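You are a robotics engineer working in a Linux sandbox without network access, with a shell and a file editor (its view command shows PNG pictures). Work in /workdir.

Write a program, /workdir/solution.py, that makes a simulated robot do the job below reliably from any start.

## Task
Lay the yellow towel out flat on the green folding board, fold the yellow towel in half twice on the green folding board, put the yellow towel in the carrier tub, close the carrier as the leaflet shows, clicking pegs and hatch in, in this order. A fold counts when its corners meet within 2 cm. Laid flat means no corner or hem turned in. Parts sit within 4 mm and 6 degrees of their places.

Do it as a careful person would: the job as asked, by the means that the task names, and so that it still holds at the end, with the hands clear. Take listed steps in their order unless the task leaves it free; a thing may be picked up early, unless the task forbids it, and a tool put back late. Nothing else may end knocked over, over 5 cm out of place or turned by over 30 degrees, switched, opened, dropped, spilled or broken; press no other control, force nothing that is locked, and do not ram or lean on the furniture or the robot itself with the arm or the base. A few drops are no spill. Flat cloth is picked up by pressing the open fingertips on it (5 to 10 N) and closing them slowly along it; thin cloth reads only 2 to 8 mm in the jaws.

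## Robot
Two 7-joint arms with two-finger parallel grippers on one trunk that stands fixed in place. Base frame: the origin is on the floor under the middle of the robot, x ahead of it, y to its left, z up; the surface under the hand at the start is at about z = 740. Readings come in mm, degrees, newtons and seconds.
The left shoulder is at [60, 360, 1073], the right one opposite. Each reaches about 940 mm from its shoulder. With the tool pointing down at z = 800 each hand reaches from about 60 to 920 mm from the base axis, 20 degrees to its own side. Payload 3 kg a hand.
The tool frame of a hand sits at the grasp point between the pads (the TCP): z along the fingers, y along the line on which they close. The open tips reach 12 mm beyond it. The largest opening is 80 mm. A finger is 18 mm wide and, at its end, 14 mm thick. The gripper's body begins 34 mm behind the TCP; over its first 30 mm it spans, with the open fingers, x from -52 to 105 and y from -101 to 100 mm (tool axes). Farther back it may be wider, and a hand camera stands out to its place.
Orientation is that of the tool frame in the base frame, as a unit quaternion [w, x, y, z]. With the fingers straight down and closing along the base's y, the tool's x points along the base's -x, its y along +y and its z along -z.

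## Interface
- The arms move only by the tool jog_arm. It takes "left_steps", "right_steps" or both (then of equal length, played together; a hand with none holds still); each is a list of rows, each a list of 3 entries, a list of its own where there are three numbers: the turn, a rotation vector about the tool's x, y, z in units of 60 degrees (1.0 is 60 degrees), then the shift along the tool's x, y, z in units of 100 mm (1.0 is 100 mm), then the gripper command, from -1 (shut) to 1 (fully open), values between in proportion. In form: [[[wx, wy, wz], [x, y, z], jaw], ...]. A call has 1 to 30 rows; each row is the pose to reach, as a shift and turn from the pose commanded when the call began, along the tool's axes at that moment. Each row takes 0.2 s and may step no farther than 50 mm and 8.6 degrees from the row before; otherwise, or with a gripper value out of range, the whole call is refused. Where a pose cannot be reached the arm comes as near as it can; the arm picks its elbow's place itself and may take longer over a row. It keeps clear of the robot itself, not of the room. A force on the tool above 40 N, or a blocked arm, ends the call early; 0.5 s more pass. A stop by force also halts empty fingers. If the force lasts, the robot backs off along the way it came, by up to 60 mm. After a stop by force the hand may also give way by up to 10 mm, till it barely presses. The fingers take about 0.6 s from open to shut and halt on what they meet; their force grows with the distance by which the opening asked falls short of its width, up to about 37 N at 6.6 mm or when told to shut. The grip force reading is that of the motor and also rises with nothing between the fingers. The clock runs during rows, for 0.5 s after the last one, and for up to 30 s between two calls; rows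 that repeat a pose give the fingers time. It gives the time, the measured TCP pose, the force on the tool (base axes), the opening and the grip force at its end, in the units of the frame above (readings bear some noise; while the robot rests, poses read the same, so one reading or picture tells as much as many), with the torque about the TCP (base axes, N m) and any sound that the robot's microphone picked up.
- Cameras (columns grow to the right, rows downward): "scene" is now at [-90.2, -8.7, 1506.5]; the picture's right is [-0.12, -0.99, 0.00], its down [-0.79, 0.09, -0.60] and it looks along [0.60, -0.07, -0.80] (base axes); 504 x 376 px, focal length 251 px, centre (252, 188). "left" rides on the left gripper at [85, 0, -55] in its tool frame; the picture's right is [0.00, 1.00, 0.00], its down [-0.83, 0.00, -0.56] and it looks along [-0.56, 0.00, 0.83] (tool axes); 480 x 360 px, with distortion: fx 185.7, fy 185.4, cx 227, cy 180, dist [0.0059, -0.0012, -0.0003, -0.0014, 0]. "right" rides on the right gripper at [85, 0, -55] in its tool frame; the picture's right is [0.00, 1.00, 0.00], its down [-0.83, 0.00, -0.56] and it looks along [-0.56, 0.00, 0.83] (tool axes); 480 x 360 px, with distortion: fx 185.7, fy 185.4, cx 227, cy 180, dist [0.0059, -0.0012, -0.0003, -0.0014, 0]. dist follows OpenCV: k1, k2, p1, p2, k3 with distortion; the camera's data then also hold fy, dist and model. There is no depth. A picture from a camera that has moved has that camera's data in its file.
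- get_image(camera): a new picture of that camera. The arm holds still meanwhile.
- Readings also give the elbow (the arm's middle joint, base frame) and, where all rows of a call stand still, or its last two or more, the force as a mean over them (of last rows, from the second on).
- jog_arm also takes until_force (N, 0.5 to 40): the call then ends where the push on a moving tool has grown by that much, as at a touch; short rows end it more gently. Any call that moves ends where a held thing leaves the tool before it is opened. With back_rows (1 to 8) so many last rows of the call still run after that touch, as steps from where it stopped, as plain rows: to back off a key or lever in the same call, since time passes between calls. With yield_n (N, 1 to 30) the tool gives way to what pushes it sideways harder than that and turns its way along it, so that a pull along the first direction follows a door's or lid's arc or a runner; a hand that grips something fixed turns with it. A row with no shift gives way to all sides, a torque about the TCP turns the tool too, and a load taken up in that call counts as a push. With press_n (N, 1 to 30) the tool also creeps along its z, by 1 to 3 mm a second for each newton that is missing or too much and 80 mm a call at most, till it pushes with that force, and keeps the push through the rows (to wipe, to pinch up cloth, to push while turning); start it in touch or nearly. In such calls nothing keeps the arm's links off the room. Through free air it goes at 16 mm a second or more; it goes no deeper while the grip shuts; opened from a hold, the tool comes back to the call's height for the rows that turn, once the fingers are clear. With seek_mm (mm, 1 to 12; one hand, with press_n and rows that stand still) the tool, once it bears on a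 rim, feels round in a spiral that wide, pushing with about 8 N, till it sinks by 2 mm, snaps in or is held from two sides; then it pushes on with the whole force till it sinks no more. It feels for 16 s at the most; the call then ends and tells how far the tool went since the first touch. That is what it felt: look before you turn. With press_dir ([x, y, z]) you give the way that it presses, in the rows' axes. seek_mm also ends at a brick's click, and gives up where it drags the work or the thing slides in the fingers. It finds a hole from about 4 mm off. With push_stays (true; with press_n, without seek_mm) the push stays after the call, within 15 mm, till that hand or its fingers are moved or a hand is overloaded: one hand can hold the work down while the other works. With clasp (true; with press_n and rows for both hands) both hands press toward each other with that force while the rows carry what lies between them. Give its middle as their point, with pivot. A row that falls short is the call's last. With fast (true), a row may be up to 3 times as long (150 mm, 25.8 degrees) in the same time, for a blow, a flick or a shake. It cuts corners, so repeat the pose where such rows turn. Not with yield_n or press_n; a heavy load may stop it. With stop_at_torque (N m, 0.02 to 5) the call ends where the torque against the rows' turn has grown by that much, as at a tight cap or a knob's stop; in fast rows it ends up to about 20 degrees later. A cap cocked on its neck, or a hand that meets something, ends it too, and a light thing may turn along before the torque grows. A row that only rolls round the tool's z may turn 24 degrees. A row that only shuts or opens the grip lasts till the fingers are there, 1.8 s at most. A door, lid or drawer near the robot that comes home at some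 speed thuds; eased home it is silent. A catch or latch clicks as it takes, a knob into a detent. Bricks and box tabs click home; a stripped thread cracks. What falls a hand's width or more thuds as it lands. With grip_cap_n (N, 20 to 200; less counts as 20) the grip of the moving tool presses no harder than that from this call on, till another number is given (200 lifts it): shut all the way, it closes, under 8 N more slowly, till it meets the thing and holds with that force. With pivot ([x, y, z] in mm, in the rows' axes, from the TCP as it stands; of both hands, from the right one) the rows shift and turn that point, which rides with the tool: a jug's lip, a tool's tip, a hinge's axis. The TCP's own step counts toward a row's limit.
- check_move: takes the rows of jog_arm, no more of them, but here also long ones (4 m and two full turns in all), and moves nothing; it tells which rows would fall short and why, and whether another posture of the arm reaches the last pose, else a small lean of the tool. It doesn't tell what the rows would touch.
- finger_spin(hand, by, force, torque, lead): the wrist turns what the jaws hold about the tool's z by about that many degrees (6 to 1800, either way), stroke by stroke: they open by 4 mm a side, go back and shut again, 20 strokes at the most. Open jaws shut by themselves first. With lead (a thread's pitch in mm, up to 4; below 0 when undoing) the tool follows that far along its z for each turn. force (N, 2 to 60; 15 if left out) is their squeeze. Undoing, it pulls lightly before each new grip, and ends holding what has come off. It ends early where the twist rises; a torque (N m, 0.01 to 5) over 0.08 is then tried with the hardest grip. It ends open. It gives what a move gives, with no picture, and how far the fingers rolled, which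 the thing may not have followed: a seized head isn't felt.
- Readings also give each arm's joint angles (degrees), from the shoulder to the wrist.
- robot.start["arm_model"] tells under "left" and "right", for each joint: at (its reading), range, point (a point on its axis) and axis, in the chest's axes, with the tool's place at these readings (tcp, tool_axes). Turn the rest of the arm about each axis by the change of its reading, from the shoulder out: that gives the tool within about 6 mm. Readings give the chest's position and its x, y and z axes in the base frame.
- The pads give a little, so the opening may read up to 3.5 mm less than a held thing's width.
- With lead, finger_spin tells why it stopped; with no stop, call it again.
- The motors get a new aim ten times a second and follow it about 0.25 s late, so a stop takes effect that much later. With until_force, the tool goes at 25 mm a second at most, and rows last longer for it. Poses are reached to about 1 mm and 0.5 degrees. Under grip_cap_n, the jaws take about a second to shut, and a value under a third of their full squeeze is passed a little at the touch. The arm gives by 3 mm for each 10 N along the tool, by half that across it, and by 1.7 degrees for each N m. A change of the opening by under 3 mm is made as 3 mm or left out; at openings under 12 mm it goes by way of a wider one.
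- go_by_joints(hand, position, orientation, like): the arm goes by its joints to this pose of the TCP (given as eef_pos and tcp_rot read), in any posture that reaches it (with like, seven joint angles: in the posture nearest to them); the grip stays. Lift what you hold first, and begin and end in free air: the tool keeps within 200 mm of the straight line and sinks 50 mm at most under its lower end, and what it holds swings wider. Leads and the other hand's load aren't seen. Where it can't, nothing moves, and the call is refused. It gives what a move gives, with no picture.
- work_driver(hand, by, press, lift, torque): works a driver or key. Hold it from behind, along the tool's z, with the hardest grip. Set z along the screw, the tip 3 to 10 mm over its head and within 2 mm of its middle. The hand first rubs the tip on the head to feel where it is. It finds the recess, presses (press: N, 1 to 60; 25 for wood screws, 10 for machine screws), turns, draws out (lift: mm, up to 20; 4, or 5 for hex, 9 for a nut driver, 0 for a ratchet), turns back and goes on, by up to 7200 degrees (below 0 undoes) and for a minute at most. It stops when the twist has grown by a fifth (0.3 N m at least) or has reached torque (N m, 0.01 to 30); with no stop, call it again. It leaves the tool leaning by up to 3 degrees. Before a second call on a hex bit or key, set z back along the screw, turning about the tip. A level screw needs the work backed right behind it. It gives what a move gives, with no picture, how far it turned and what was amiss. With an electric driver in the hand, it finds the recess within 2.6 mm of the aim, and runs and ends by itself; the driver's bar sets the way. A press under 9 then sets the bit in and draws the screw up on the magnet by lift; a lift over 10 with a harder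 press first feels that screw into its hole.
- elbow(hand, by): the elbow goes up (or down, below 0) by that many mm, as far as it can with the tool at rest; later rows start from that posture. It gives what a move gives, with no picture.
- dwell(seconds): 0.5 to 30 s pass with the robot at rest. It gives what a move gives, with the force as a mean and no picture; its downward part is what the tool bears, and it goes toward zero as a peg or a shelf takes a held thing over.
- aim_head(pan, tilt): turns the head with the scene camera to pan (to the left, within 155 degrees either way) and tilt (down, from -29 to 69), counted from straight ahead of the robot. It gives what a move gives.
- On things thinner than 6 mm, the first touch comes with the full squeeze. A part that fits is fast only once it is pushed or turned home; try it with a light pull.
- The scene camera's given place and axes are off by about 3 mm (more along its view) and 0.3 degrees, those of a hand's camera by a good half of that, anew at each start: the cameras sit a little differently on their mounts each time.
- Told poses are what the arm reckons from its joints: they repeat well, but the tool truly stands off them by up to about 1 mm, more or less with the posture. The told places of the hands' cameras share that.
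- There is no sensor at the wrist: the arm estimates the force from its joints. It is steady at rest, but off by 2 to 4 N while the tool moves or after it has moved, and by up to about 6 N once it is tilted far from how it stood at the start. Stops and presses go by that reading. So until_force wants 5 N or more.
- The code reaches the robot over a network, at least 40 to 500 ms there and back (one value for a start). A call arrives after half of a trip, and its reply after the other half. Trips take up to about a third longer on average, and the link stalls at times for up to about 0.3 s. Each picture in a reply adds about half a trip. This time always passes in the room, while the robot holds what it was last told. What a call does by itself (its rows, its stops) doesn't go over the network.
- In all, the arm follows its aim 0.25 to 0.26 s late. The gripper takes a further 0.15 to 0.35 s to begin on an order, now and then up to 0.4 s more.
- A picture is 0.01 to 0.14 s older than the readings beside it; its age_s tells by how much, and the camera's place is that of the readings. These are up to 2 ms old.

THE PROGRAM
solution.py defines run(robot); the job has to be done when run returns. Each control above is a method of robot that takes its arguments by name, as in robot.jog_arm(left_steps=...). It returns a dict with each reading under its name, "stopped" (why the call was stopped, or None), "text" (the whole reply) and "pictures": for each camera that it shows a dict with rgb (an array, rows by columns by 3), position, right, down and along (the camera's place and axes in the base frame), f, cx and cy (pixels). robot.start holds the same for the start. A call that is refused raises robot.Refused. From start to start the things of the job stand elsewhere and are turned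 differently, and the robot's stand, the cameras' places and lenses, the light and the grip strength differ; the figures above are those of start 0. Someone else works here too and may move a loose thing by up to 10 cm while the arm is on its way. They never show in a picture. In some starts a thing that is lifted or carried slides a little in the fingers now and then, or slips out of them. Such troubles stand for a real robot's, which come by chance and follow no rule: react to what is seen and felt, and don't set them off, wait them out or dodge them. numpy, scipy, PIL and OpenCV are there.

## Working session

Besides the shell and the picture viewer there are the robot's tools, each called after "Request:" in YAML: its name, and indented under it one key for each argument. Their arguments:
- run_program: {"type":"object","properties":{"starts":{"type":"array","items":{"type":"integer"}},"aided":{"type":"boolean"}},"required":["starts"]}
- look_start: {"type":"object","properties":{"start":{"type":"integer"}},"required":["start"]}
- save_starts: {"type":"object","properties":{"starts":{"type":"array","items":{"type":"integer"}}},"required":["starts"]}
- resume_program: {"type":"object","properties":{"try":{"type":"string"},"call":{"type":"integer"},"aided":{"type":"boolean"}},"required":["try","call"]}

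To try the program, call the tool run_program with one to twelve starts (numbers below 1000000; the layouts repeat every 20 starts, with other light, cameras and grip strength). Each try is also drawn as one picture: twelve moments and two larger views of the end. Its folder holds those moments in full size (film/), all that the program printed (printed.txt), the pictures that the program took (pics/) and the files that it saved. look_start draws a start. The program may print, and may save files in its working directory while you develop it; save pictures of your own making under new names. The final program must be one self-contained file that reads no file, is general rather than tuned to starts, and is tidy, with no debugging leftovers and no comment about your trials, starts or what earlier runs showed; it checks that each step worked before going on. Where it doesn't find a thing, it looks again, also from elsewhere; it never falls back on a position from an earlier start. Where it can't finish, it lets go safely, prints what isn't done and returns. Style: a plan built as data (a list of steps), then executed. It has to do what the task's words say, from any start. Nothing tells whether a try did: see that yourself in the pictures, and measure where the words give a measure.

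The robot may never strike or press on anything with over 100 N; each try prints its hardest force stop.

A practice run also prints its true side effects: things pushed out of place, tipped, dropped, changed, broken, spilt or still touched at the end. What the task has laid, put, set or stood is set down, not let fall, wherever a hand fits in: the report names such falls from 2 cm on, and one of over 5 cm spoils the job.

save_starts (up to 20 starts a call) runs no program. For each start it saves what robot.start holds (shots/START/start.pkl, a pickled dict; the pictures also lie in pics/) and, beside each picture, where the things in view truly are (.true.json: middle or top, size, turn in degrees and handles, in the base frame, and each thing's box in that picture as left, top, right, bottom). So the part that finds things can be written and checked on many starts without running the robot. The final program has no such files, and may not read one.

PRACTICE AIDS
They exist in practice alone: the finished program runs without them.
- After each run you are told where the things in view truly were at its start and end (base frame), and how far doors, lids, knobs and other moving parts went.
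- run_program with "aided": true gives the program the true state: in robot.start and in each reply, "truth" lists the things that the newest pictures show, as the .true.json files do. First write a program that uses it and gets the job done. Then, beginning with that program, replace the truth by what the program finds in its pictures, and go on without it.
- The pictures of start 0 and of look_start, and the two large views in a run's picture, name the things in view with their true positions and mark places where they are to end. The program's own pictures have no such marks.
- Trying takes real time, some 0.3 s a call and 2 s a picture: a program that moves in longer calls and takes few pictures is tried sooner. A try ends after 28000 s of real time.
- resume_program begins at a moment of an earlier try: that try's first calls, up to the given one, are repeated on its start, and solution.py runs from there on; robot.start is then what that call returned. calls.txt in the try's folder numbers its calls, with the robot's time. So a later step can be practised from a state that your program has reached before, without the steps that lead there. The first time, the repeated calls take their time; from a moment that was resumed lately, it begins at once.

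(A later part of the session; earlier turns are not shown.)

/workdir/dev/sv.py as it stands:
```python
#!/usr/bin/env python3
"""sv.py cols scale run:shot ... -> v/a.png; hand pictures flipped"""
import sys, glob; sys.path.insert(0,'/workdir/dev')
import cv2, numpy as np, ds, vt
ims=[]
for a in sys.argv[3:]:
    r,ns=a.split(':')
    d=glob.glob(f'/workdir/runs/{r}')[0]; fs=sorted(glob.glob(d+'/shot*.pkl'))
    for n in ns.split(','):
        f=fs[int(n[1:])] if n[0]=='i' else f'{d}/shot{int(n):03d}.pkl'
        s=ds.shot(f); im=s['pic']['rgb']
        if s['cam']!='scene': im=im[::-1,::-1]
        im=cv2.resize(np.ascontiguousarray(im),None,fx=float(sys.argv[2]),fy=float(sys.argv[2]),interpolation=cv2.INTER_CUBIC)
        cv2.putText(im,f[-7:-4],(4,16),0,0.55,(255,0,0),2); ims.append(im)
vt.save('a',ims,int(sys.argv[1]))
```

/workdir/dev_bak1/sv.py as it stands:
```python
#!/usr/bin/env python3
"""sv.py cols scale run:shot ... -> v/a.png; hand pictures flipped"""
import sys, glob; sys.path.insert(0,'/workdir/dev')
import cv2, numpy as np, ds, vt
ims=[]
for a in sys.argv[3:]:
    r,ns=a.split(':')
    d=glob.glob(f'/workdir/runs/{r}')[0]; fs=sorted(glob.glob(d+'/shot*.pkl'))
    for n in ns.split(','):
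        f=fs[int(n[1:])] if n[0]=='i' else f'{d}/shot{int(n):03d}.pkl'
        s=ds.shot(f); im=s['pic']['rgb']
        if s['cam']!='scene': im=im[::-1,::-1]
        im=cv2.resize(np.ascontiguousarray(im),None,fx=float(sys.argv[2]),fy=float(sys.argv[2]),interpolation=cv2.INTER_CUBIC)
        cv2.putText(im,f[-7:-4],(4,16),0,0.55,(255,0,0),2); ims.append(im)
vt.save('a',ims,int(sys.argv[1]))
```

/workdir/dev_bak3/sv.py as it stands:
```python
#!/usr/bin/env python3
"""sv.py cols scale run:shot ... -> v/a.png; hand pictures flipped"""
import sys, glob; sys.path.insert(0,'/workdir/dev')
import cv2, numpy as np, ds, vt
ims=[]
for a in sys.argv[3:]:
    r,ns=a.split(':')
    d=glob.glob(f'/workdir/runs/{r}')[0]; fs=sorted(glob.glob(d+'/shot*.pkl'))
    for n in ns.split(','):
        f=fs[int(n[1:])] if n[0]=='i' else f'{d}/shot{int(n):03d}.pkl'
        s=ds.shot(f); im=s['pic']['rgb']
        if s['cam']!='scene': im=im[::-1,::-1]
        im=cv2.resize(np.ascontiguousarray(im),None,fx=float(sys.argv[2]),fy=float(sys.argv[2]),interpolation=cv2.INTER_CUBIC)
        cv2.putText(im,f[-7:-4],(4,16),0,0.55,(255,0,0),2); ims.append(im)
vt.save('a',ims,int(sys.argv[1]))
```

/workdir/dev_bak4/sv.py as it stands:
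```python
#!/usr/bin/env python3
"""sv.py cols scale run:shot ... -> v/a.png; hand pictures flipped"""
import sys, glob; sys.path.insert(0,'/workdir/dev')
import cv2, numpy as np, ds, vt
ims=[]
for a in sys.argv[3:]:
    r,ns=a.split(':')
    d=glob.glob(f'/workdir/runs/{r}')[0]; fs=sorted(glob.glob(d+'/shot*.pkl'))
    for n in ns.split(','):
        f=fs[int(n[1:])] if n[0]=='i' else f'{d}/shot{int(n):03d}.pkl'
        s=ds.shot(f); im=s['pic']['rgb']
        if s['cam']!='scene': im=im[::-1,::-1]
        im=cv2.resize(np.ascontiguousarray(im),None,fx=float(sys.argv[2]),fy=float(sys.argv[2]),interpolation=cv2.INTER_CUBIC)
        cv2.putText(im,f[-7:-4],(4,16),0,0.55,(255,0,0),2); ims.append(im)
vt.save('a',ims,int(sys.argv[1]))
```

Request:
run_program:
  starts: [72,73,74,75,76,77,78,79,80,81,83,86]
  aided: true

```text
start 72: the program ran to its end; ended at 383 s after 177 calls; force stops 0; side effects: none; picture: runs/042_start72/film.png
truly, at the start (base frame, mm): yellow towel middle [594.0, 55.0, 764.0], its own corners [[730.0, -78.0, 759.0], [715.0, 227.0, 759.0], [554.0, 87.0, 764.0], [472.0, -79.0, 759.0]], 77% lying open; green folding board top [569.0, 47.0, 756.0], turned 90.0 degrees; carrier tub top [598.0, 378.0, 744.0], turned -90.0 degrees; carrier cover middle [594.0, -311.0, 795.0], turned -88.0 degrees; drinking bottle middle [766.0, 85.0, 757.0], turned -18.0 degrees; cover peg middle [833.0, 81.0, 750.0], turned 85.0 degrees; cover peg middle [849.0, 354.0, 750.0], turned 71.0 degrees; feeding hatch middle [807.0, -169.0, 776.0], turned 90.0 degrees; carrier tub middle [598.0, 378.0, 771.0], turned -90.0 degrees; green folding board middle [569.0, 47.0, 748.0], turned -90.0 degrees; bottle block middle [807.0, -136.0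, 757.0], turned -90.0 degrees; peg block middle [785.0, 263.0, 751.0], turned -90.0 degrees
truly, at the end (base frame, mm): yellow towel middle [603.0, 375.0, 764.0], its own corners [[669.0, 428.0, 770.0], [647.0, 450.0, 747.0], [669.0, 447.0, 751.0], [666.0, 440.0, 759.0]], 21% lying open; green folding board top [569.0, 47.0, 756.0], turned 90.0 degrees; carrier tub top [598.0, 378.0, 744.0], turned -90.0 degrees; carrier cover middle [594.0, -311.0, 795.0], turned -88.0 degrees; drinking bottle middle [766.0, 85.0, 757.0], turned -18.0 degrees; cover peg middle [833.0, 81.0, 750.0], turned 85.0 degrees; cover peg middle [849.0, 354.0, 750.0], turned 71.0 degrees; feeding hatch middle [807.0, -169.0, 776.0], turned 90.0 degrees; carrier tub middle [598.0, 378.0, 771.0], turned -90.0 degrees; peg block middle [785.0, 263.0, 751.0], turned -90.0 degrees; green folding board middle [569.0, 47.0, 748.0], turned -90.0 degrees; leaflet middle [968.0, 54.0, 873.0], turned -93.0 degrees
0 steps left

start 73: the program ran to its end; ended at 360 s after 175 calls; force stops 0; side effects: none; picture: runs/042_start73/film.png
truly, at the start (base frame, mm): yellow towel middle [437.0, -14.0, 764.0], its own corners [[574.0, -147.0, 759.0], [557.0, 158.0, 759.0], [397.0, 18.0, 764.0], [316.0, -149.0, 759.0]], 78% lying open; green folding board top [433.0, 7.0, 756.0], turned 89.0 degrees; carrier tub top [448.0, 328.0, 744.0], turned -90.0 degrees; carrier cover middle [435.0, -386.0, 795.0], turned 175.0 degrees; drinking bottle middle [640.0, -365.0, 757.0], turned -96.0 degrees; cover peg middle [665.0, 61.0, 750.0], turned -74.0 degrees; cover peg middle [638.0, -62.0, 750.0], turned -62.0 degrees; feeding hatch middle [646.0, -242.0, 776.0], turned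 94.0 degrees; peg block middle [635.0, 213.0, 751.0], turned -90.0 degrees; bottle block middle [644.0, -209.0, 757.0], turned -86.0 degrees; carrier tub middle [448.0, 328.0, 771.0], turned -90.0 degrees; leaflet middle [813.0, -38.0, 873.0], turned -86.0 degrees; green folding board middle [433.0, 7.0, 748.0], turned -91.0 degrees
truly, at the end (base frame, mm): yellow towel middle [447.0, 319.0, 759.0], its own corners [[502.0, 397.0, 765.0], [514.0, 397.0, 747.0], [521.0, 398.0, 752.0], [509.0, 401.0, 758.0]], 25% lying open; green folding board top [433.0, 7.0, 756.0], turned 89.0 degrees; carrier tub top [448.0, 328.0, 744.0], turned -90.0 degrees; carrier cover middle [435.0, -386.0, 795.0], turned 175.0 degrees; drinking bottle middle [640.0, -365.0, 757.0], turned -96.0 degrees; cover peg middle [665.0, 61.0, 750.0], turned -74.0 degrees; feeding hatch middle [646.0, -242.0, 776.0], turned 94.0 degrees; carrier tub middle [448.0, 328.0, 771.0], turned -90.0 degrees; peg block middle [635.0, 213.0, 751.0], turned -90.0 degrees; green folding board middle [433.0, 7.0, 748.0], turned -91.0 degrees
truly, parts that move: door lever turns from 0 (shut) to 40 (open) degrees: -0 at the start, -0 to -0 on the way, -0 at the end
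0 steps left

start 74: the program ran to its end; ended at 458 s after 187 calls; force stops 0; side effects: none; picture: runs/042_start74/film.png
truly, at the start (base frame, mm): yellow towel middle [542.0, 79.0, 764.0], its own corners [[674.0, -58.0, 759.0], [667.0, 247.0, 759.0], [502.0, 112.0, 764.0], [416.0, -52.0, 759.0]], 77% lying open; green folding board top [538.0, 98.0, 756.0], turned 90.0 degrees; carrier tub top [548.0, 428.0, 744.0], turned -90.0 degrees; carrier cover middle [537.0, -267.0, 795.0], turned -94.0 degrees; drinking bottle middle [741.0, 155.0, 757.0], turned -9.0 degrees; cover peg middle [783.0, 56.0, 750.0], turned 1.0 degrees; cover peg middle [735.0, -28.0, 750.0], turned -106.0 degrees; feeding hatch middle [757.0, -187.0, 776.0], turned 86.0 degrees; carrier tub middle [548.0, 428.0, 771.0], turned -90.0 degrees; bottle block middle [759.0, -154.0, 757.0], turned -94.0 degrees; green folding board middle [538.0, 98.0, 748.0], turned -90.0 degrees; peg block middle [735.0, 313.0, 751.0], turned -90.0 degrees
truly, at the end (base frame, mm): yellow towel middle [542.0, 437.0, 760.0], its own corners [[604.0, 510.0, 764.0], [608.0, 517.0, 747.0], [615.0, 510.0, 753.0], [620.0, 508.0, 758.0]], 24% lying open; green folding board top [538.0, 98.0, 756.0], turned 90.0 degrees; carrier tub top [548.0, 428.0, 744.0], turned -90.0 degrees; carrier cover middle [537.0, -267.0, 795.0], turned -94.0 degrees; drinking bottle middle [741.0, 155.0, 757.0], turned -9.0 degrees; cover peg middle [783.0, 56.0, 750.0], turned 1.0 degrees; feeding hatch middle [757.0, -187.0, 776.0], turned 86.0 degrees; carrier tub middle [548.0, 428.0, 771.0], turned -90.0 degrees; peg block middle [735.0, 313.0, 751.0], turned -90.0 degrees; green folding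 board middle [538.0, 98.0, 748.0], turned -90.0 degrees
0 steps left

start 75: the program ran to its end; ended at 402 s after 162 calls; force stops 0; side effects: none; picture: runs/042_start75/film.png
truly, at the start (base frame, mm): yellow towel middle [435.0, -76.0, 764.0], its own corners [[565.0, -215.0, 759.0], [562.0, 90.0, 759.0], [396.0, -42.0, 764.0], [307.0, -206.0, 759.0]], 76% lying open; green folding board top [438.0, -102.0, 756.0], turned 90.0 degrees; carrier tub top [448.0, 228.0, 744.0], turned -90.0 degrees; carrier cover middle [430.0, -466.0, 795.0], turned -90.0 degrees; drinking bottle middle [630.0, -101.0, 757.0], turned 175.0 degrees; cover peg middle [641.0, 229.0, 750.0], turned -73.0 degrees; cover peg middle [636.0, -13.0, 750.0], turned -28.0 degrees; feeding hatch middle [635.0, -350.0, 776.0], turned 90.0 degrees; carrier tub middle [448.0, 228.0, 771.0], turned -90.0 degrees; peg block middle [635.0, 113.0, 751.0], turned -90.0 degrees; green folding board middle [438.0, -102.0, 748.0], turned -90.0 degrees; bottle block middle [635.0, -317.0, 757.0], turned -90.0 degrees; leaflet middle [799.0, -203.0, 873.0], turned -85.0 degrees
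truly, at the end (base frame, mm): yellow towel middle [452.0, 227.0, 759.0], its own corners [[513.0, 289.0, 765.0], [521.0, 306.0, 747.0], [518.0, 316.0, 751.0], [519.0, 306.0, 759.0]], 25% lying open; green folding board top [438.0, -102.0, 756.0], turned 90.0 degrees; carrier tub top [450.0, 232.0, 744.0], turned -90.0 degrees; carrier cover middle [430.0, -466.0, 795.0], turned -90.0 degrees; drinking bottle middle [630.0, -101.0, 757.0], turned 175.0 degrees; cover peg middle [636.0, -13.0, 750.0], turned -28.0 degrees; feeding hatch middle [635.0, -350.0, 776.0], turned 90.0 degrees; carrier tub middle [450.0, 232.0, 771.0], turned -90.0 degrees; peg block middle [635.0, 113.0, 751.0], turned -90.0 degrees; green folding board middle [438.0, -102.0, 748.0], turned -90.0 degrees
truly, parts that move: door lever turns from 0 (shut) to 40 (open) degrees: -0 at the start, -0 to -0 on the way, -0 at the end
0 steps left

start 76: the program ran to its end; ended at 374 s after 181 calls; force stops 0; side effects: none; picture: runs/042_start76/film.png
truly, at the start (base frame, mm): yellow towel middle [499.0, -77.0, 764.0], its own corners [[635.0, -210.0, 759.0], [620.0, 95.0, 759.0], [459.0, -45.0, 764.0], [378.0, -211.0, 759.0]], 78% lying open; green folding board top [482.0, -107.0, 756.0], turned 89.0 degrees; carrier tub top [498.0, 228.0, 744.0], turned -90.0 degrees; carrier cover middle [493.0, -453.0, 795.0], turned -91.0 degrees; drinking bottle middle [734.0, -164.0, 757.0], turned -4.0 degrees; cover peg middle [710.0, -73.0, 750.0], turned 44.0 degrees; cover peg middle [692.0, 22.0, 750.0], turned -47.0 degrees; feeding hatch middle [685.0, -350.0, 776.0], turned 90.0 degrees; peg block middle [685.0, 113.0, 751.0], turned -90.0 degrees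; carrier tub middle [498.0, 228.0, 771.0], turned -90.0 degrees; green folding board middle [482.0, -107.0, 748.0], turned -91.0 degrees; leaflet middle [849.0, -30.0, 873.0], turned -90.0 degrees; bottle block middle [685.0, -317.0, 757.0], turned -90.0 degrees
truly, at the end (base frame, mm): yellow towel middle [495.0, 235.0, 760.0], its own corners [[557.0, 295.0, 777.0], [542.0, 321.0, 747.0], [567.0, 312.0, 756.0], [565.0, 303.0, 763.0]], 25% lying open; green folding board top [483.0, -107.0, 756.0], turned 89.0 degrees; carrier tub top [498.0, 228.0, 744.0], turned -90.0 degrees; carrier cover middle [491.0, -523.0, 795.0], turned -91.0 degrees; drinking bottle middle [734.0, -164.0, 757.0], turned -4.0 degrees; cover peg middle [710.0, -73.0, 750.0], turned 44.0 degrees; cover peg middle [692.0, 22.0, 750.0], turned -47.0 degrees; feeding hatch middle [685.0, -350.0, 776.0], turned 90.0 degrees; carrier tub middle [498.0, 228.0, 771.0], turned -90.0 degrees; peg block middle [685.0, 113.0, 751.0], turned -90.0 degrees; green folding board middle [483.0, -107.0, 748.0], turned -91.0 degrees; leaflet middle [849.0, -30.0, 873.0], turned -90.0 degrees
truly, parts that move: door lever turns from 0 (shut) to 40 (open) degrees: -0 at the start, -0 to -0 on the way, -0 at the end
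0 steps left

start 77: the program ran to its end; ended at 427 s after 195 calls; force stops 0; side effects: none; picture: runs/042_start77/film.png
truly, at the start (base frame, mm): yellow towel middle [432.0, -8.0, 764.0], its own corners [[563.0, -146.0, 759.0], [558.0, 159.0, 759.0], [392.0, 25.0, 764.0], [305.0, -138.0, 759.0]], 77% lying open; green folding board top [419.0, 1.0, 756.0], turned 91.0 degrees; carrier tub top [448.0, 328.0, 744.0], turned -90.0 degrees; carrier cover middle [430.0, -334.0, 795.0], turned -91.0 degrees; drinking bottle middle [728.0, -259.0, 757.0], turned 53.0 degrees; cover peg middle [619.0, -54.0, 750.0], turned 20.0 degrees; cover peg middle [628.0, 2.0, 750.0], turned -57.0 degrees; feeding hatch middle [635.0, -250.0, 776.0], turned 90.0 degrees; peg block middle [635.0, 213.0, 751.0], turned -90.0 degrees; bottle block middle [635.0, -217.0, 757.0], turned -90.0 degrees; carrier tub middle [448.0, 328.0, 771.0], turned -90.0 degrees; leaflet middle [818.0, 34.0, 873.0], turned -88.0 degrees; green folding board middle [419.0, 1.0, 748.0], turned -89.0 degrees
truly, at the end (base frame, mm): yellow towel middle [442.0, 322.0, 759.0], its own corners [[512.0, 383.0, 764.0], [511.0, 397.0, 747.0], [516.0, 402.0, 753.0], [523.0, 385.0, 758.0]], 25% lying open; green folding board top [419.0, 1.0, 756.0], turned 91.0 degrees; carrier tub top [448.0, 328.0, 744.0], turned -90.0 degrees; carrier cover middle [398.0, -378.0, 795.0], turned -91.0 degrees; drinking bottle middle [728.0, -259.0, 757.0], turned 53.0 degrees; cover peg middle [628.0, 2.0, 750.0], turned -57.0 degrees; feeding hatch middle [635.0, -250.0, 776.0], turned 90.0 degrees; carrier tub middle [448.0, 328.0, 771.0], turned -90.0 degrees; peg block middle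 [635.0, 213.0, 751.0], turned -90.0 degrees; green folding board middle [419.0, 1.0, 748.0], turned -89.0 degrees; leaflet middle [818.0, 34.0, 873.0], turned -88.0 degrees
truly, parts that move: door lever turns from 0 (shut) to 40 (open) degrees: -0 at the start, -0 to -0 on the way, -0 at the end
0 steps left

start 78: the program ran to its end; ended at 365 s after 179 calls; force stops 0; side effects: none; picture: runs/042_start78/film.png
truly, at the start (base frame, mm): yellow towel middle [490.0, 47.0, 764.0], its own corners [[628.0, -83.0, 759.0], [608.0, 221.0, 759.0], [449.0, 79.0, 764.0], [371.0, -89.0, 759.0]], 77% lying open; green folding board top [478.0, 46.0, 756.0], turned 91.0 degrees; carrier tub top [498.0, 378.0, 744.0], turned -90.0 degrees; carrier cover middle [498.0, -287.0, 795.0], turned -90.0 degrees; drinking bottle middle [687.0, 54.0, 757.0], turned -3.0 degrees; cover peg middle [669.0, 173.0, 750.0], turned -178.0 degrees; cover peg middle [743.0, 284.0, 750.0], turned -67.0 degrees; feeding hatch middle [721.0, -207.0, 776.0], turned 56.0 degrees; carrier tub middle [498.0, 378.0, 771.0], turned -90.0 degrees; peg block middle [685.0, 263.0, 751.0], turned -90.0 degrees; green folding board middle [478.0, 46.0, 748.0], turned -89.0 degrees; bottle block middle [739.0, -180.0, 757.0], turned -124.0 degrees; leaflet middle [874.0, 134.0, 873.0], turned -89.0 degrees
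truly, at the end (base frame, mm): yellow towel middle [490.0, 388.0, 760.0], its own corners [[559.0, 456.0, 766.0], [542.0, 471.0, 747.0], [549.0, 471.0, 759.0], [572.0, 456.0, 757.0]], 24% lying open; green folding board top [478.0, 46.0, 756.0], turned 91.0 degrees; carrier tub top [498.0, 378.0, 744.0], turned -90.0 degrees; carrier cover middle [529.0, -332.0, 795.0], turned -90.0 degrees; drinking bottle middle [687.0, 54.0, 757.0], turned -3.0 degrees; cover peg middle [669.0, 173.0, 750.0], turned -178.0 degrees; cover peg middle [743.0, 284.0, 750.0], turned -67.0 degrees; feeding hatch middle [721.0, -207.0, 776.0], turned 56.0 degrees; carrier tub middle [498.0, 378.0, 771.0], turned -90.0 degrees; peg block middle [685.0, 263.0, 751.0], turned -90.0 degrees; green folding board middle [478.0, 46.0, 748.0], turned -89.0 degrees; leaflet middle [874.0, 134.0, 873.0], turned -89.0 degrees
0 steps left

start 79: the program ran to its end; ended at 382 s after 177 calls; force stops 0; side effects: none; picture: runs/042_start79/film.png
truly, at the start (base frame, mm): yellow towel middle [544.0, -45.0, 764.0], its own corners [[680.0, -178.0, 759.0], [665.0, 126.0, 759.0], [504.0, -13.0, 764.0], [422.0, -179.0, 759.0]], 77% lying open; green folding board top [529.0, -61.0, 756.0], turned 90.0 degrees; carrier tub top [548.0, 278.0, 744.0], turned -90.0 degrees; carrier cover middle [536.0, -394.0, 795.0], turned -92.0 degrees; drinking bottle middle [792.0, -394.0, 757.0], turned -50.0 degrees; cover peg middle [743.0, 63.0, 750.0], turned 177.0 degrees; cover peg middle [721.0, -102.0, 750.0], turned -34.0 degrees; feeding hatch middle [735.0, -300.0, 776.0], turned 90.0 degrees; carrier tub middle [548.0, 278.0, 771.0], turned -90.0 degrees; peg block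 middle [735.0, 163.0, 751.0], turned -90.0 degrees; bottle block middle [735.0, -267.0, 757.0], turned -90.0 degrees; green folding board middle [529.0, -61.0, 748.0], turned -90.0 degrees
truly, at the end (base frame, mm): yellow towel middle [550.0, 279.0, 758.0], its own corners [[603.0, 358.0, 767.0], [612.0, 357.0, 747.0], [607.0, 370.0, 748.0], [616.0, 362.0, 758.0]], 25% lying open; green folding board top [529.0, -61.0, 756.0], turned 90.0 degrees; carrier tub top [548.0, 278.0, 744.0], turned -90.0 degrees; carrier cover middle [534.0, -440.0, 795.0], turned -92.0 degrees; drinking bottle middle [792.0, -394.0, 757.0], turned -50.0 degrees; cover peg middle [743.0, 63.0, 750.0], turned 177.0 degrees; feeding hatch middle [735.0, -300.0, 776.0], turned 90.0 degrees; carrier tub middle [548.0, 278.0, 771.0], turned -90.0 degrees; peg block middle [735.0, 163.0, 751.0], turned -90.0 degrees; green folding board middle [529.0, -61.0, 748.0], turned -90.0 degrees; leaflet middle [906.0, -53.0, 873.0], turned -96.0 degrees
0 steps left

start 80: the program ran to its end; ended at 320 s after 160 calls; force stops 0; side effects: none; picture: runs/042_start80/film.png
truly, at the start (base frame, mm): yellow towel middle [444.0, 5.0, 764.0], its own corners [[580.0, -128.0, 759.0], [565.0, 176.0, 759.0], [404.0, 37.0, 764.0], [322.0, -129.0, 759.0]], 77% lying open; green folding board top [422.0, -27.0, 756.0], turned 90.0 degrees; carrier tub top [448.0, 328.0, 744.0], turned -90.0 degrees; carrier cover middle [465.0, -421.0, 795.0], turned 179.0 degrees; drinking bottle middle [643.0, 28.0, 757.0], turned 43.0 degrees; cover peg middle [653.0, 325.0, 750.0], turned 34.0 degrees; cover peg middle [649.0, 112.0, 750.0], turned 96.0 degrees; feeding hatch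 middle [657.0, -285.0, 776.0], turned 102.0 degrees; peg block middle [635.0, 213.0, 751.0], turned -90.0 degrees; carrier tub middle [448.0, 328.0, 771.0], turned -90.0 degrees; green folding board middle [422.0, -27.0, 748.0], turned -90.0 degrees; bottle block middle [650.0, -253.0, 757.0], turned -78.0 degrees; leaflet middle [813.0, 35.0, 873.0], turned -90.0 degrees
truly, at the end (base frame, mm): yellow towel middle [445.0, 335.0, 759.0], its own corners [[504.0, 405.0, 764.0], [498.0, 420.0, 764.0], [519.0, 410.0, 753.0], [519.0, 402.0, 759.0]], 25% lying open; green folding board top [422.0, -27.0, 756.0], turned 90.0 degrees; carrier tub top [448.0, 328.0, 744.0], turned -90.0 degrees; carrier cover middle [465.0, -421.0, 795.0], turned 179.0 degrees; drinking bottle middle [643.0, 28.0, 757.0], turned 43.0 degrees; cover peg middle [653.0, 325.0, 750.0], turned 34.0 degrees; cover peg middle [649.0, 112.0, 750.0], turned 96.0 degrees; feeding hatch middle [657.0, -285.0, 776.0], turned 102.0 degrees; carrier tub middle [448.0, 328.0, 771.0], turned -90.0 degrees; peg block middle [635.0, 213.0, 751.0], turned -90.0 degrees; green folding board middle [422.0, -27.0, 748.0], turned -90.0 degrees; leaflet middle [813.0, 35.0, 873.0], turned -90.0 degrees
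truly, parts that move: door lever turns from 0 (shut) to 40 (open) degrees: -0 at the start, -0 to -0 on the way, -0 at the end
0 steps left

start 81: the program ran to its end; ended at 326 s after 157 calls; force stops 0; side effects: none; picture: runs/042_start81/film.png
truly, at the start (base frame, mm): yellow towel middle [541.0, -67.0, 764.0], its own corners [[672.0, -204.0, 759.0], [666.0, 101.0, 759.0], [501.0, -34.0, 764.0], [415.0, -198.0, 759.0]], 77% lying open; green folding board top [533.0, -49.0, 756.0], turned 90.0 degrees; carrier tub top [548.0, 278.0, 744.0], turned -90.0 degrees; carrier cover middle [489.0, -441.0, 795.0], turned -1.0 degrees; drinking bottle middle [801.0, -411.0, 757.0], turned 103.0 degrees; cover peg middle [838.0, 141.0, 750.0], turned 162.0 degrees; cover peg middle [725.0, -133.0, 750.0], turned 121.0 degrees; feeding hatch middle [745.0, -279.0, 776.0], turned 97.0 degrees; carrier tub middle [548.0, 278.0, 771.0], turned -90.0 degrees; bottle block middle [741.0, -246.0, 757.0], turned -83.0 degrees; green folding board middle [533.0, -49.0, 748.0], turned -90.0 degrees; peg block middle [735.0, 163.0, 751.0], turned -90.0 degrees
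truly, at the end (base frame, mm): yellow towel middle [543.0, 265.0, 759.0], its own corners [[603.0, 341.0, 768.0], [616.0, 337.0, 747.0], [619.0, 348.0, 750.0], [608.0, 344.0, 756.0]], 25% lying open; green folding board top [533.0, -49.0, 756.0], turned 90.0 degrees; carrier tub top [548.0, 278.0, 744.0], turned -90.0 degrees; carrier cover middle [489.0, -441.0, 795.0], turned -1.0 degrees; drinking bottle middle [801.0, -411.0, 757.0], turned 103.0 degrees; cover peg middle [838.0, 141.0, 750.0], turned 162.0 degrees; feeding hatch middle [745.0, -279.0, 776.0], turned 97.0 degrees; carrier tub middle [548.0, 278.0, 771.0], turned -90.0 degrees; peg block middle [735.0, 163.0, 751.0], turned -90.0 degrees; green folding board middle [533.0, -49.0, 748.0], turned -90.0 degrees
0 steps left

start 83: the program ran to its end; ended at 383 s after 167 calls; force stops 0; side effects: none; picture: runs/042_start83/film.png
truly, at the start (base frame, mm): yellow towel middle [494.0, -95.0, 764.0], its own corners [[630.0, -228.0, 758.0], [615.0, 76.0, 759.0], [454.0, -63.0, 764.0], [372.0, -229.0, 759.0]], 77% lying open; green folding board top [470.0, -97.0, 756.0], turned 89.0 degrees; carrier tub top [498.0, 228.0, 744.0], turned -90.0 degrees; carrier cover middle [474.0, -508.0, 795.0], turned -167.0 degrees; drinking bottle middle [687.0, -255.0, 790.0], turned -97.0 degrees; cover peg middle [694.0, 270.0, 750.0], turned 5.0 degrees; cover peg middle [772.0, 200.0, 750.0], turned 0.0 degrees; feeding hatch middle [679.0, -326.0, 776.0], turned 83.0 degrees; carrier tub middle [498.0, 228.0, 771.0], turned -90.0 degrees; peg block middle [685.0, 113.0, 751.0], turned -90.0 degrees; bottle block middle [682.0, -293.0, 757.0], turned -97.0 degrees; green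 folding board middle [470.0, -97.0, 748.0], turned -91.0 degrees; leaflet middle [847.0, -103.0, 873.0], turned -87.0 degrees
truly, at the end (base frame, mm): yellow towel middle [505.0, 219.0, 762.0], its own corners [[565.0, 289.0, 768.0], [562.0, 301.0, 747.0], [566.0, 303.0, 753.0], [574.0, 298.0, 759.0]], 23% lying open; green folding board top [470.0, -97.0, 756.0], turned 89.0 degrees; carrier tub top [498.0, 228.0, 744.0], turned -90.0 degrees; carrier cover middle [474.0, -508.0, 795.0], turned -167.0 degrees; drinking bottle middle [687.0, -255.0, 790.0], turned -97.0 degrees; cover peg middle [694.0, 270.0, 750.0], turned 5.0 degrees; cover peg middle [772.0, 200.0, 750.0], turned 0.0 degrees; feeding hatch middle [679.0, -326.0, 776.0], turned 83.0 degrees; carrier tub middle [498.0, 228.0, 771.0], turned -90.0 degrees; peg block middle [685.0, 113.0, 751.0], turned -90.0 degrees; green folding board middle [470.0, -97.0, 748.0], turned -91.0 degrees; leaflet middle [847.0, -103.0, 873.0], turned -87.0 degrees
truly, parts that move: door lever turns from 0 (shut) to 40 (open) degrees: -0 at the start, -0 to -0 on the way, -0 at the end
0 steps left

start 86: the program ran to its end; ended at 354 s after 169 calls; force stops 0; side effects: none; picture: runs/042_start86/film.png
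truly, at the start (base frame, mm): yellow towel middle [537.0, -95.0, 764.0], its own corners [[665.0, -235.0, 759.0], [666.0, 70.0, 759.0], [498.0, -61.0, 764.0], [408.0, -223.0, 759.0]], 76% lying open; green folding board top [538.0, -102.0, 756.0], turned 90.0 degrees; carrier tub top [548.0, 228.0, 744.0], turned -90.0 degrees; carrier cover middle [553.0, -537.0, 795.0], turned -176.0 degrees; drinking bottle middle [743.0, 16.0, 757.0], turned 135.0 degrees; cover peg middle [774.0, 193.0, 750.0], turned 43.0 degrees; cover peg middle [741.0, -111.0, 750.0], turned -50.0 degrees; feeding hatch middle [751.0, -356.0, 776.0], turned 93.0 degrees; carrier tub middle [548.0, 228.0, 771.0], turned -90.0 degrees; green folding board middle [538.0, -102.0, 748.0], turned -90.0 degrees; peg block middle [735.0, 113.0, 751.0], turned -90.0 degrees; bottle block middle [750.0, -323.0, 757.0], turned -87.0 degrees
truly, at the end (base frame, mm): yellow towel middle [543.0, 231.0, 760.0], its own corners [[604.0, 308.0, 763.0], [617.0, 295.0, 747.0], [621.0, 305.0, 751.0], [613.0, 307.0, 756.0]], 24% lying open; green folding board top [538.0, -102.0, 756.0], turned 90.0 degrees; carrier tub top [548.0, 228.0, 744.0], turned -90.0 degrees; carrier cover middle [553.0, -537.0, 795.0], turned -176.0 degrees; drinking bottle middle [743.0, 16.0, 757.0], turned 135.0 degrees; cover peg middle [774.0, 193.0, 750.0], turned 43.0 degrees; cover peg middle [741.0, -111.0, 750.0], turned -50.0 degrees; feeding hatch middle [751.0, -356.0, 776.0], turned 93.0 degrees; carrier tub middle [548.0, 228.0, 771.0], turned -90.0 degrees; peg block middle [735.0, 113.0, 751.0], turned -90.0 degrees; green folding board middle [538.0, -102.0, 748.0], turned -90.0 degrees; leaflet middle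 [921.0, -74.0, 873.0], turned -87.0 degrees
truly, parts that move: door lever turns from 0 (shut) to 40 (open) degrees: -0 at the start, -0 to -0 on the way, -0 at the end
0 steps left
```

```bash
cd /workdir/dev; for d in /workdir/runs/042_start*; do echo "== $(basename $d) $(grep VARIANT $d/log.txt) $(grep -m1 INTUB $d/log.txt) $(grep STOW $d/log.txt | awk '{print $NF}')"; awk '/^== put/{p=1} p' $d/log.txt | grep -E "TRUE4|stopped|TROUBLE" | sed 's/TRUE4 //' | head -4 | cut -c1-130; done; python3 sv.py 4 0.9 $(for s in 72 73 74 75 76 77 78 79 80 81 86 83; do echo 042_start$s:$(grep -B12 -m1 INTUB /workdir/runs/042_start$s/log.txt | grep picture | tail -1 | sed 's/#//; s/ .*//'); done)
```

```text
== 042_start72 VARIANT (0.3, 62, 55, 40) INTUB [63.1,56.9] 11.9
   BL [504,241,759] TL [-5,7,12] TR [-5,2,16] BR [-4,-3,21] GAP 10.0
   BL [515,233,767] TL [-4,6,15] TR [-2,1,20] BR [19,-6,46] GAP 25.9
   BL [662,439,766] TL [7,2,12] TR [0,-7,25] BR [0,-31,41] GAP 33.7
   BL [647,450,747] TL [22,-3,4] TR [19,-10,12] BR [22,-22,23] GAP 31.1
== 042_start73 VARIANT (0.3, 62, 55, 25) INTUB [71.6,69.7] 12.0
   BL [427,202,759] TL [4,6,5] TR [0,-6,12] BR [0,-13,19] GAP 19.4
   BL [438,186,768] TL [2,12,13] TR [1,-1,17] BR [12,-1,36] GAP 16.4
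   BL [510,380,769] TL [4,-3,16] TR [-4,-7,20] BR [-4,-21,34] GAP 21.4
   BL [514,397,747] TL [7,1,5] TR [-5,4,11] BR [-12,0,18] GAP 19.0
== 042_start74 VARIANT (0.36, 62, 55, 40) INTUB [69.6,68.5] 11.3
   BL [481,297,759] TL [-11,1,6] TR [-5,5,12] BR [-6,-4,18] GAP 11.0
   BL [485,286,759] TL [-7,-3,0] TR [-6,3,12] BR [20,0,54] GAP 27.2
   BL [600,507,762] TL [7,-2,3] TR [10,-5,10] BR [7,-66,44] GAP 66.4
   BL [608,517,747] TL [7,-7,6] TR [12,-9,11] BR [-4,-7,17] GAP 16.1
== 042_start75 VARIANT (0.25, 62, 75, 40) INTUB [74.3,67.5] 12.4
   BL [439,94,759] TL [-9,1,8] TR [0,2,13] BR [0,-7,19] GAP 12.0
   BL [455,85,759] TL [-5,-1,4] TR [-4,2,20] BR [7,0,43] GAP 12.0
   BL [516,291,758] TL [-4,4,9] TR [-9,2,23] BR [-4,-21,45] GAP 25.0
   BL [521,306,747] TL [-3,10,4] TR [-2,0,12] BR [-8,-17,18] GAP 27.5
== 042_start76 VARIANT (0.3, 62, 55, 40) INTUB [69.4,59.6] 11.5
   BL [448,85,759] TL [-6,0,7] TR [5,1,13] BR [3,-9,18] GAP 12.7
   BL [460,59,761] TL [-2,7,17] TR [0,16,21] BR [28,4,53] GAP 30.5
   BL [539,306,764] TL [14,-10,18] TR [22,-16,27] BR [18,-49,42] GAP 52.2
   BL [542,321,747] TL [25,-9,9] TR [23,-18,16] BR [15,-26,30] GAP 30.0
== 042_start77 VARIANT (0.3, 62, 55, 25) INTUB [72.1,56.6] 12.1
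   BL [416,199,759] TL [-10,1,7] TR [-3,2,13] BR [-4,-6,19] GAP 10.0
   BL [421,188,759] TL [-5,-3,3] TR [-3,1,17] BR [13,-2,46] GAP 18.0
   BL [505,382,766] TL [-4,3,5] TR [9,-8,17] BR [7,-35,38] GAP 39.6
   BL [511,397,747] TL [5,5,6] TR [12,-12,11] BR [1,-14,17] GAP 19.4
== 042_start78 VARIANT (0.36, 62, 55, 40) INTUB [66.7,66.3] 11.8
   BL [444,237,759] TL [-5,2,7] TR [4,10,13] BR [4,-2,19] GAP 12.0
   BL [451,223,762] TL [-6,0,7] TR [-3,11,18] BR [14,4,48] GAP 20.4
   BL [538,459,766] TL [9,-4,14] TR [25,-9,16] BR [16,-54,46] GAP 56.3
   BL [542,471,747] TL [7,0,12] TR [30,-15,10] BR [17,-15,19] GAP 33.5
== 042_start79 VARIANT (0.25, 62, 75, 40) INTUB [75.8,67.] 12.9
   BL [467,133,759] TL [-10,-2,8] TR [2,5,13] BR [-2,-8,18] GAP 13.9
   BL [487,125,763] TL [-4,-2,4] TR [-7,4,22] BR [-1,-4,45] GAP 10.0
   BL [614,337,759] TL [-7,4,9] TR [6,-5,28] BR [-6,-15,48] GAP 19.0
   BL [612,357,747] TL [-5,13,1] TR [4,5,11] BR [-9,1,20] GAP 13.9
== 042_start80 VARIANT (0.3, 62, 55, 40) INTUB [67.7,70.8] 12.6
   BL [415,169,759] TL [-5,0,8] TR [4,2,13] BR [0,-8,18] GAP 10.8
   BL [423,152,762] TL [-4,1,7] TR [-1,7,20] BR [20,0,51] GAP 24.0
   BL [507,397,770] TL [2,0,6] TR [5,-4,15] BR [-5,-50,40] GAP 50.5
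   BL [498,420,764] TL [21,-10,-11] TR [21,-18,-5] BR [6,-15,0] GAP 27.7
== 042_start81 VARIANT (0.3, 62, 55, 25) INTUB [73.6,71.9] 12.1
   BL [474,146,759] TL [-10,5,9] TR [-5,-5,13] BR [-6,-11,18] GAP 16.5
   BL [485,137,764] TL [-7,2,5] TR [-3,-7,21] BR [11,-5,40] GAP 19.3
   BL [612,325,766] TL [2,5,11] TR [-5,-4,18] BR [-7,-22,37] GAP 28.5
   BL [616,337,747] TL [3,11,3] TR [-8,7,9] BR [-13,4,21] GAP 17.5
== 042_start83 VARIANT (0.25, 62, 75, 40) INTUB [80.9,73.4] 12.0
   BL [451,94,759] TL [-8,0,10] TR [0,10,15] BR [-1,-3,20] GAP 13.0
   BL [468,85,759] TL [-7,-2,8] TR [-8,8,25] BR [3,3,41] GAP 12.1
   BL [564,287,755] TL [-3,1,18] TR [5,-3,35] BR [4,-22,45] GAP 24.0
   BL [562,301,747] TL [4,2,6] TR [12,-3,12] BR [3,-12,21] GAP 14.0
== 042_start86 VARIANT (0.36, 62, 55, 40) INTUB [66.5,65.] 12.7
   BL [488,100,759] TL [-8,5,8] TR [-3,1,13] BR [-4,-6,19] GAP 11.7
   BL [492,89,766] TL [-7,3,5] TR [-1,0,18] BR [17,0,41] GAP 24.2
   BL [611,292,759] TL [4,6,16] TR [-3,0,25] BR [-5,-31,49] GAP 38.1
   BL [617,295,747] TL [4,10,4] TR [-4,12,9] BR [-13,13,16] GAP 18.4
```

View /workdir/v/a.png

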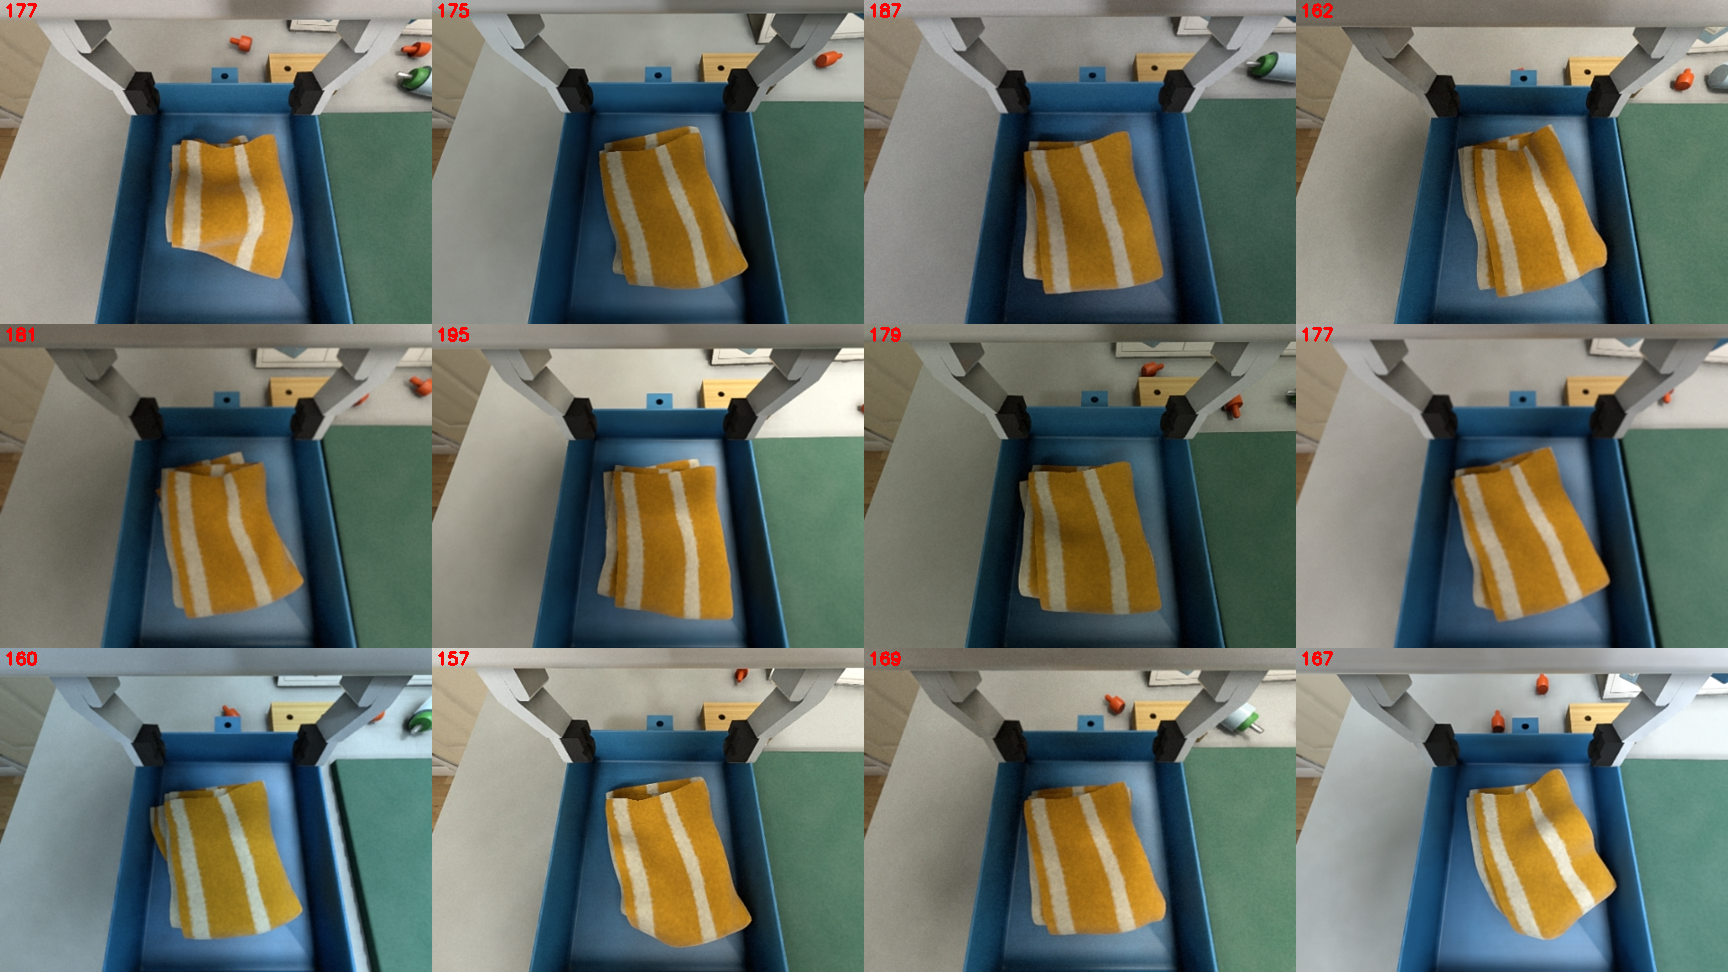

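```bash
cd /workdir/runs; grep -h TROUBLE 03[3-9]*/log.txt 04*/log.txt | sed 's/\[.*//; s/TROUBLE Trouble(//' | sort | uniq -c | sort -rn | head -40; grep -h "|" 03[3-9]*/log.txt 04*/log.txt | sed 's/[0-9.-]\+/N/g' | cut -c1-110 | sort | uniq -c | sort -rn | head -30; grep SHIFT 03[7-9]*/log.txt 04*/log.txt | grep -v "\[-\?0.,-\?0.\]" | head
```

```text
     30 'there is no room to work at 
     29 'the left hand finds no way to 
     13 'the cover does not go in') 
      8 'the towel does not lie in the tub') 
      6 'the bottle has moved') 
      6 "the left hand was stopped in row 6 (left hand): the force on the tool changed by as much as was asked; the commanded pose now lies on the row's line, as far along as the tool got") 
      5 'the peg near is no longer where it was') 
      5 'the hatch has moved') 
      4 'there is no way to take the peg far to its place') 
      4 'the towel is not to be seen on the board') 
      4 'the peg far is no longer where it was') 
      4 'the hole for the bottle cannot be made out') 
      4 'the bottle is no longer where it was') 
      4 'not to be seen: peg near') 
      3 'there is no way to take the peg near to its place') 
      3 'the peg far has moved') 
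      2 'the towel is not in the jaws') 
      2 'the cover is not in the jaws as it should be') 
      2 'the cover is not in its place') 
      2 'the cover has moved') 
      2 'the bottle is not in its place') 
      2 'the bottle does not go in') 
      2 'not to be seen: cover') 
      2 "the left hand was stopped in row 2 (left hand): the force on the tool changed by as much as was asked; the commanded pose now lies on the row's line, as far along as the tool got") 
      1 'the towel does not come to lie flat') 
      1 'the right hand was stopped in row 7 (right hand): the held thing left the tool; the commanded pose is now the measured one') 
      1 'the right hand was stopped (right hand): the held thing left the tool; the commanded pose is now the measured one') 
      1 'the peg near is not in the jaws as it should be') 
      1 'the peg near does not click in') 
      1 'the left hand was at the end of its reach') 
      1 'the hatch does not go in') 
      1 "the left hand was stopped in row 5 (left hand): the force on the tool changed by as much as was asked; the commanded pose now lies on the row's line, as far along as the tool got") 
      1 "the left hand was stopped in row 1 (left hand): the force on the tool changed by as much as was asked; the commanded pose now lies on the row's line, as far along as the tool got") 
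    134     | stopped in row N (left hand): the force on the tool changed by as much as was asked; the commanded pose 
     75     | stopped in row N (right hand): the force on the tool changed by as much as was asked; the commanded pose
     66     | heard: snap
     42     | stopped in row N (left hand): the held thing left the tool; the commanded pose is now the measured one
     34     | stopped in row N (right hand): the held thing left the tool; the commanded pose is now the measured one
     31     | the left tool went since the first touch: [N, N, N]
     21     | stopped in row N (left hand): the force on the tool passed its limit at N N (the readings are from after
     18     | stopped in row N (left hand): it sank and bears again, or is held from two sides; the commanded pose is 
     13     | the right tool went since the first touch: [N, N, N]
      7     | stopped in row N (right hand): it sank and bears again, or is held from two sides; the commanded pose is
      7     | left hand out of reach, approached as far as the arm can: row N (row N: joint N at its end (N is at the 
      6     | left hand out of reach, approached as far as the arm can: row N (row N: the arm can't take that pose fro
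      5     | stopped in row N (right hand): the force on the tool passed its limit at N N (the readings are from afte
      4     | heard: thud
      3     | stopped in row N (left hand): the arm was blocked (arm near the robot's body); the commanded pose is now
      2     | left hand out of reach, approached as far as the arm can: row N (row N: the arm would meet the robot's b
      1     | stopped in row N (left hand): the arm was blocked (hand on something outside); the commanded pose is now
      1     | stopped (right hand): the held thing left the tool; the commanded pose is now the measured one
      1     | right hand out of reach, approached as far as the arm can: row N (row N: the arm is stretched; short by 
      1     | heard: pop
039_start43/log.txt:SHIFT [14.1,19.3]
041_start63/log.txt:SHIFT [18.6,15.]
```

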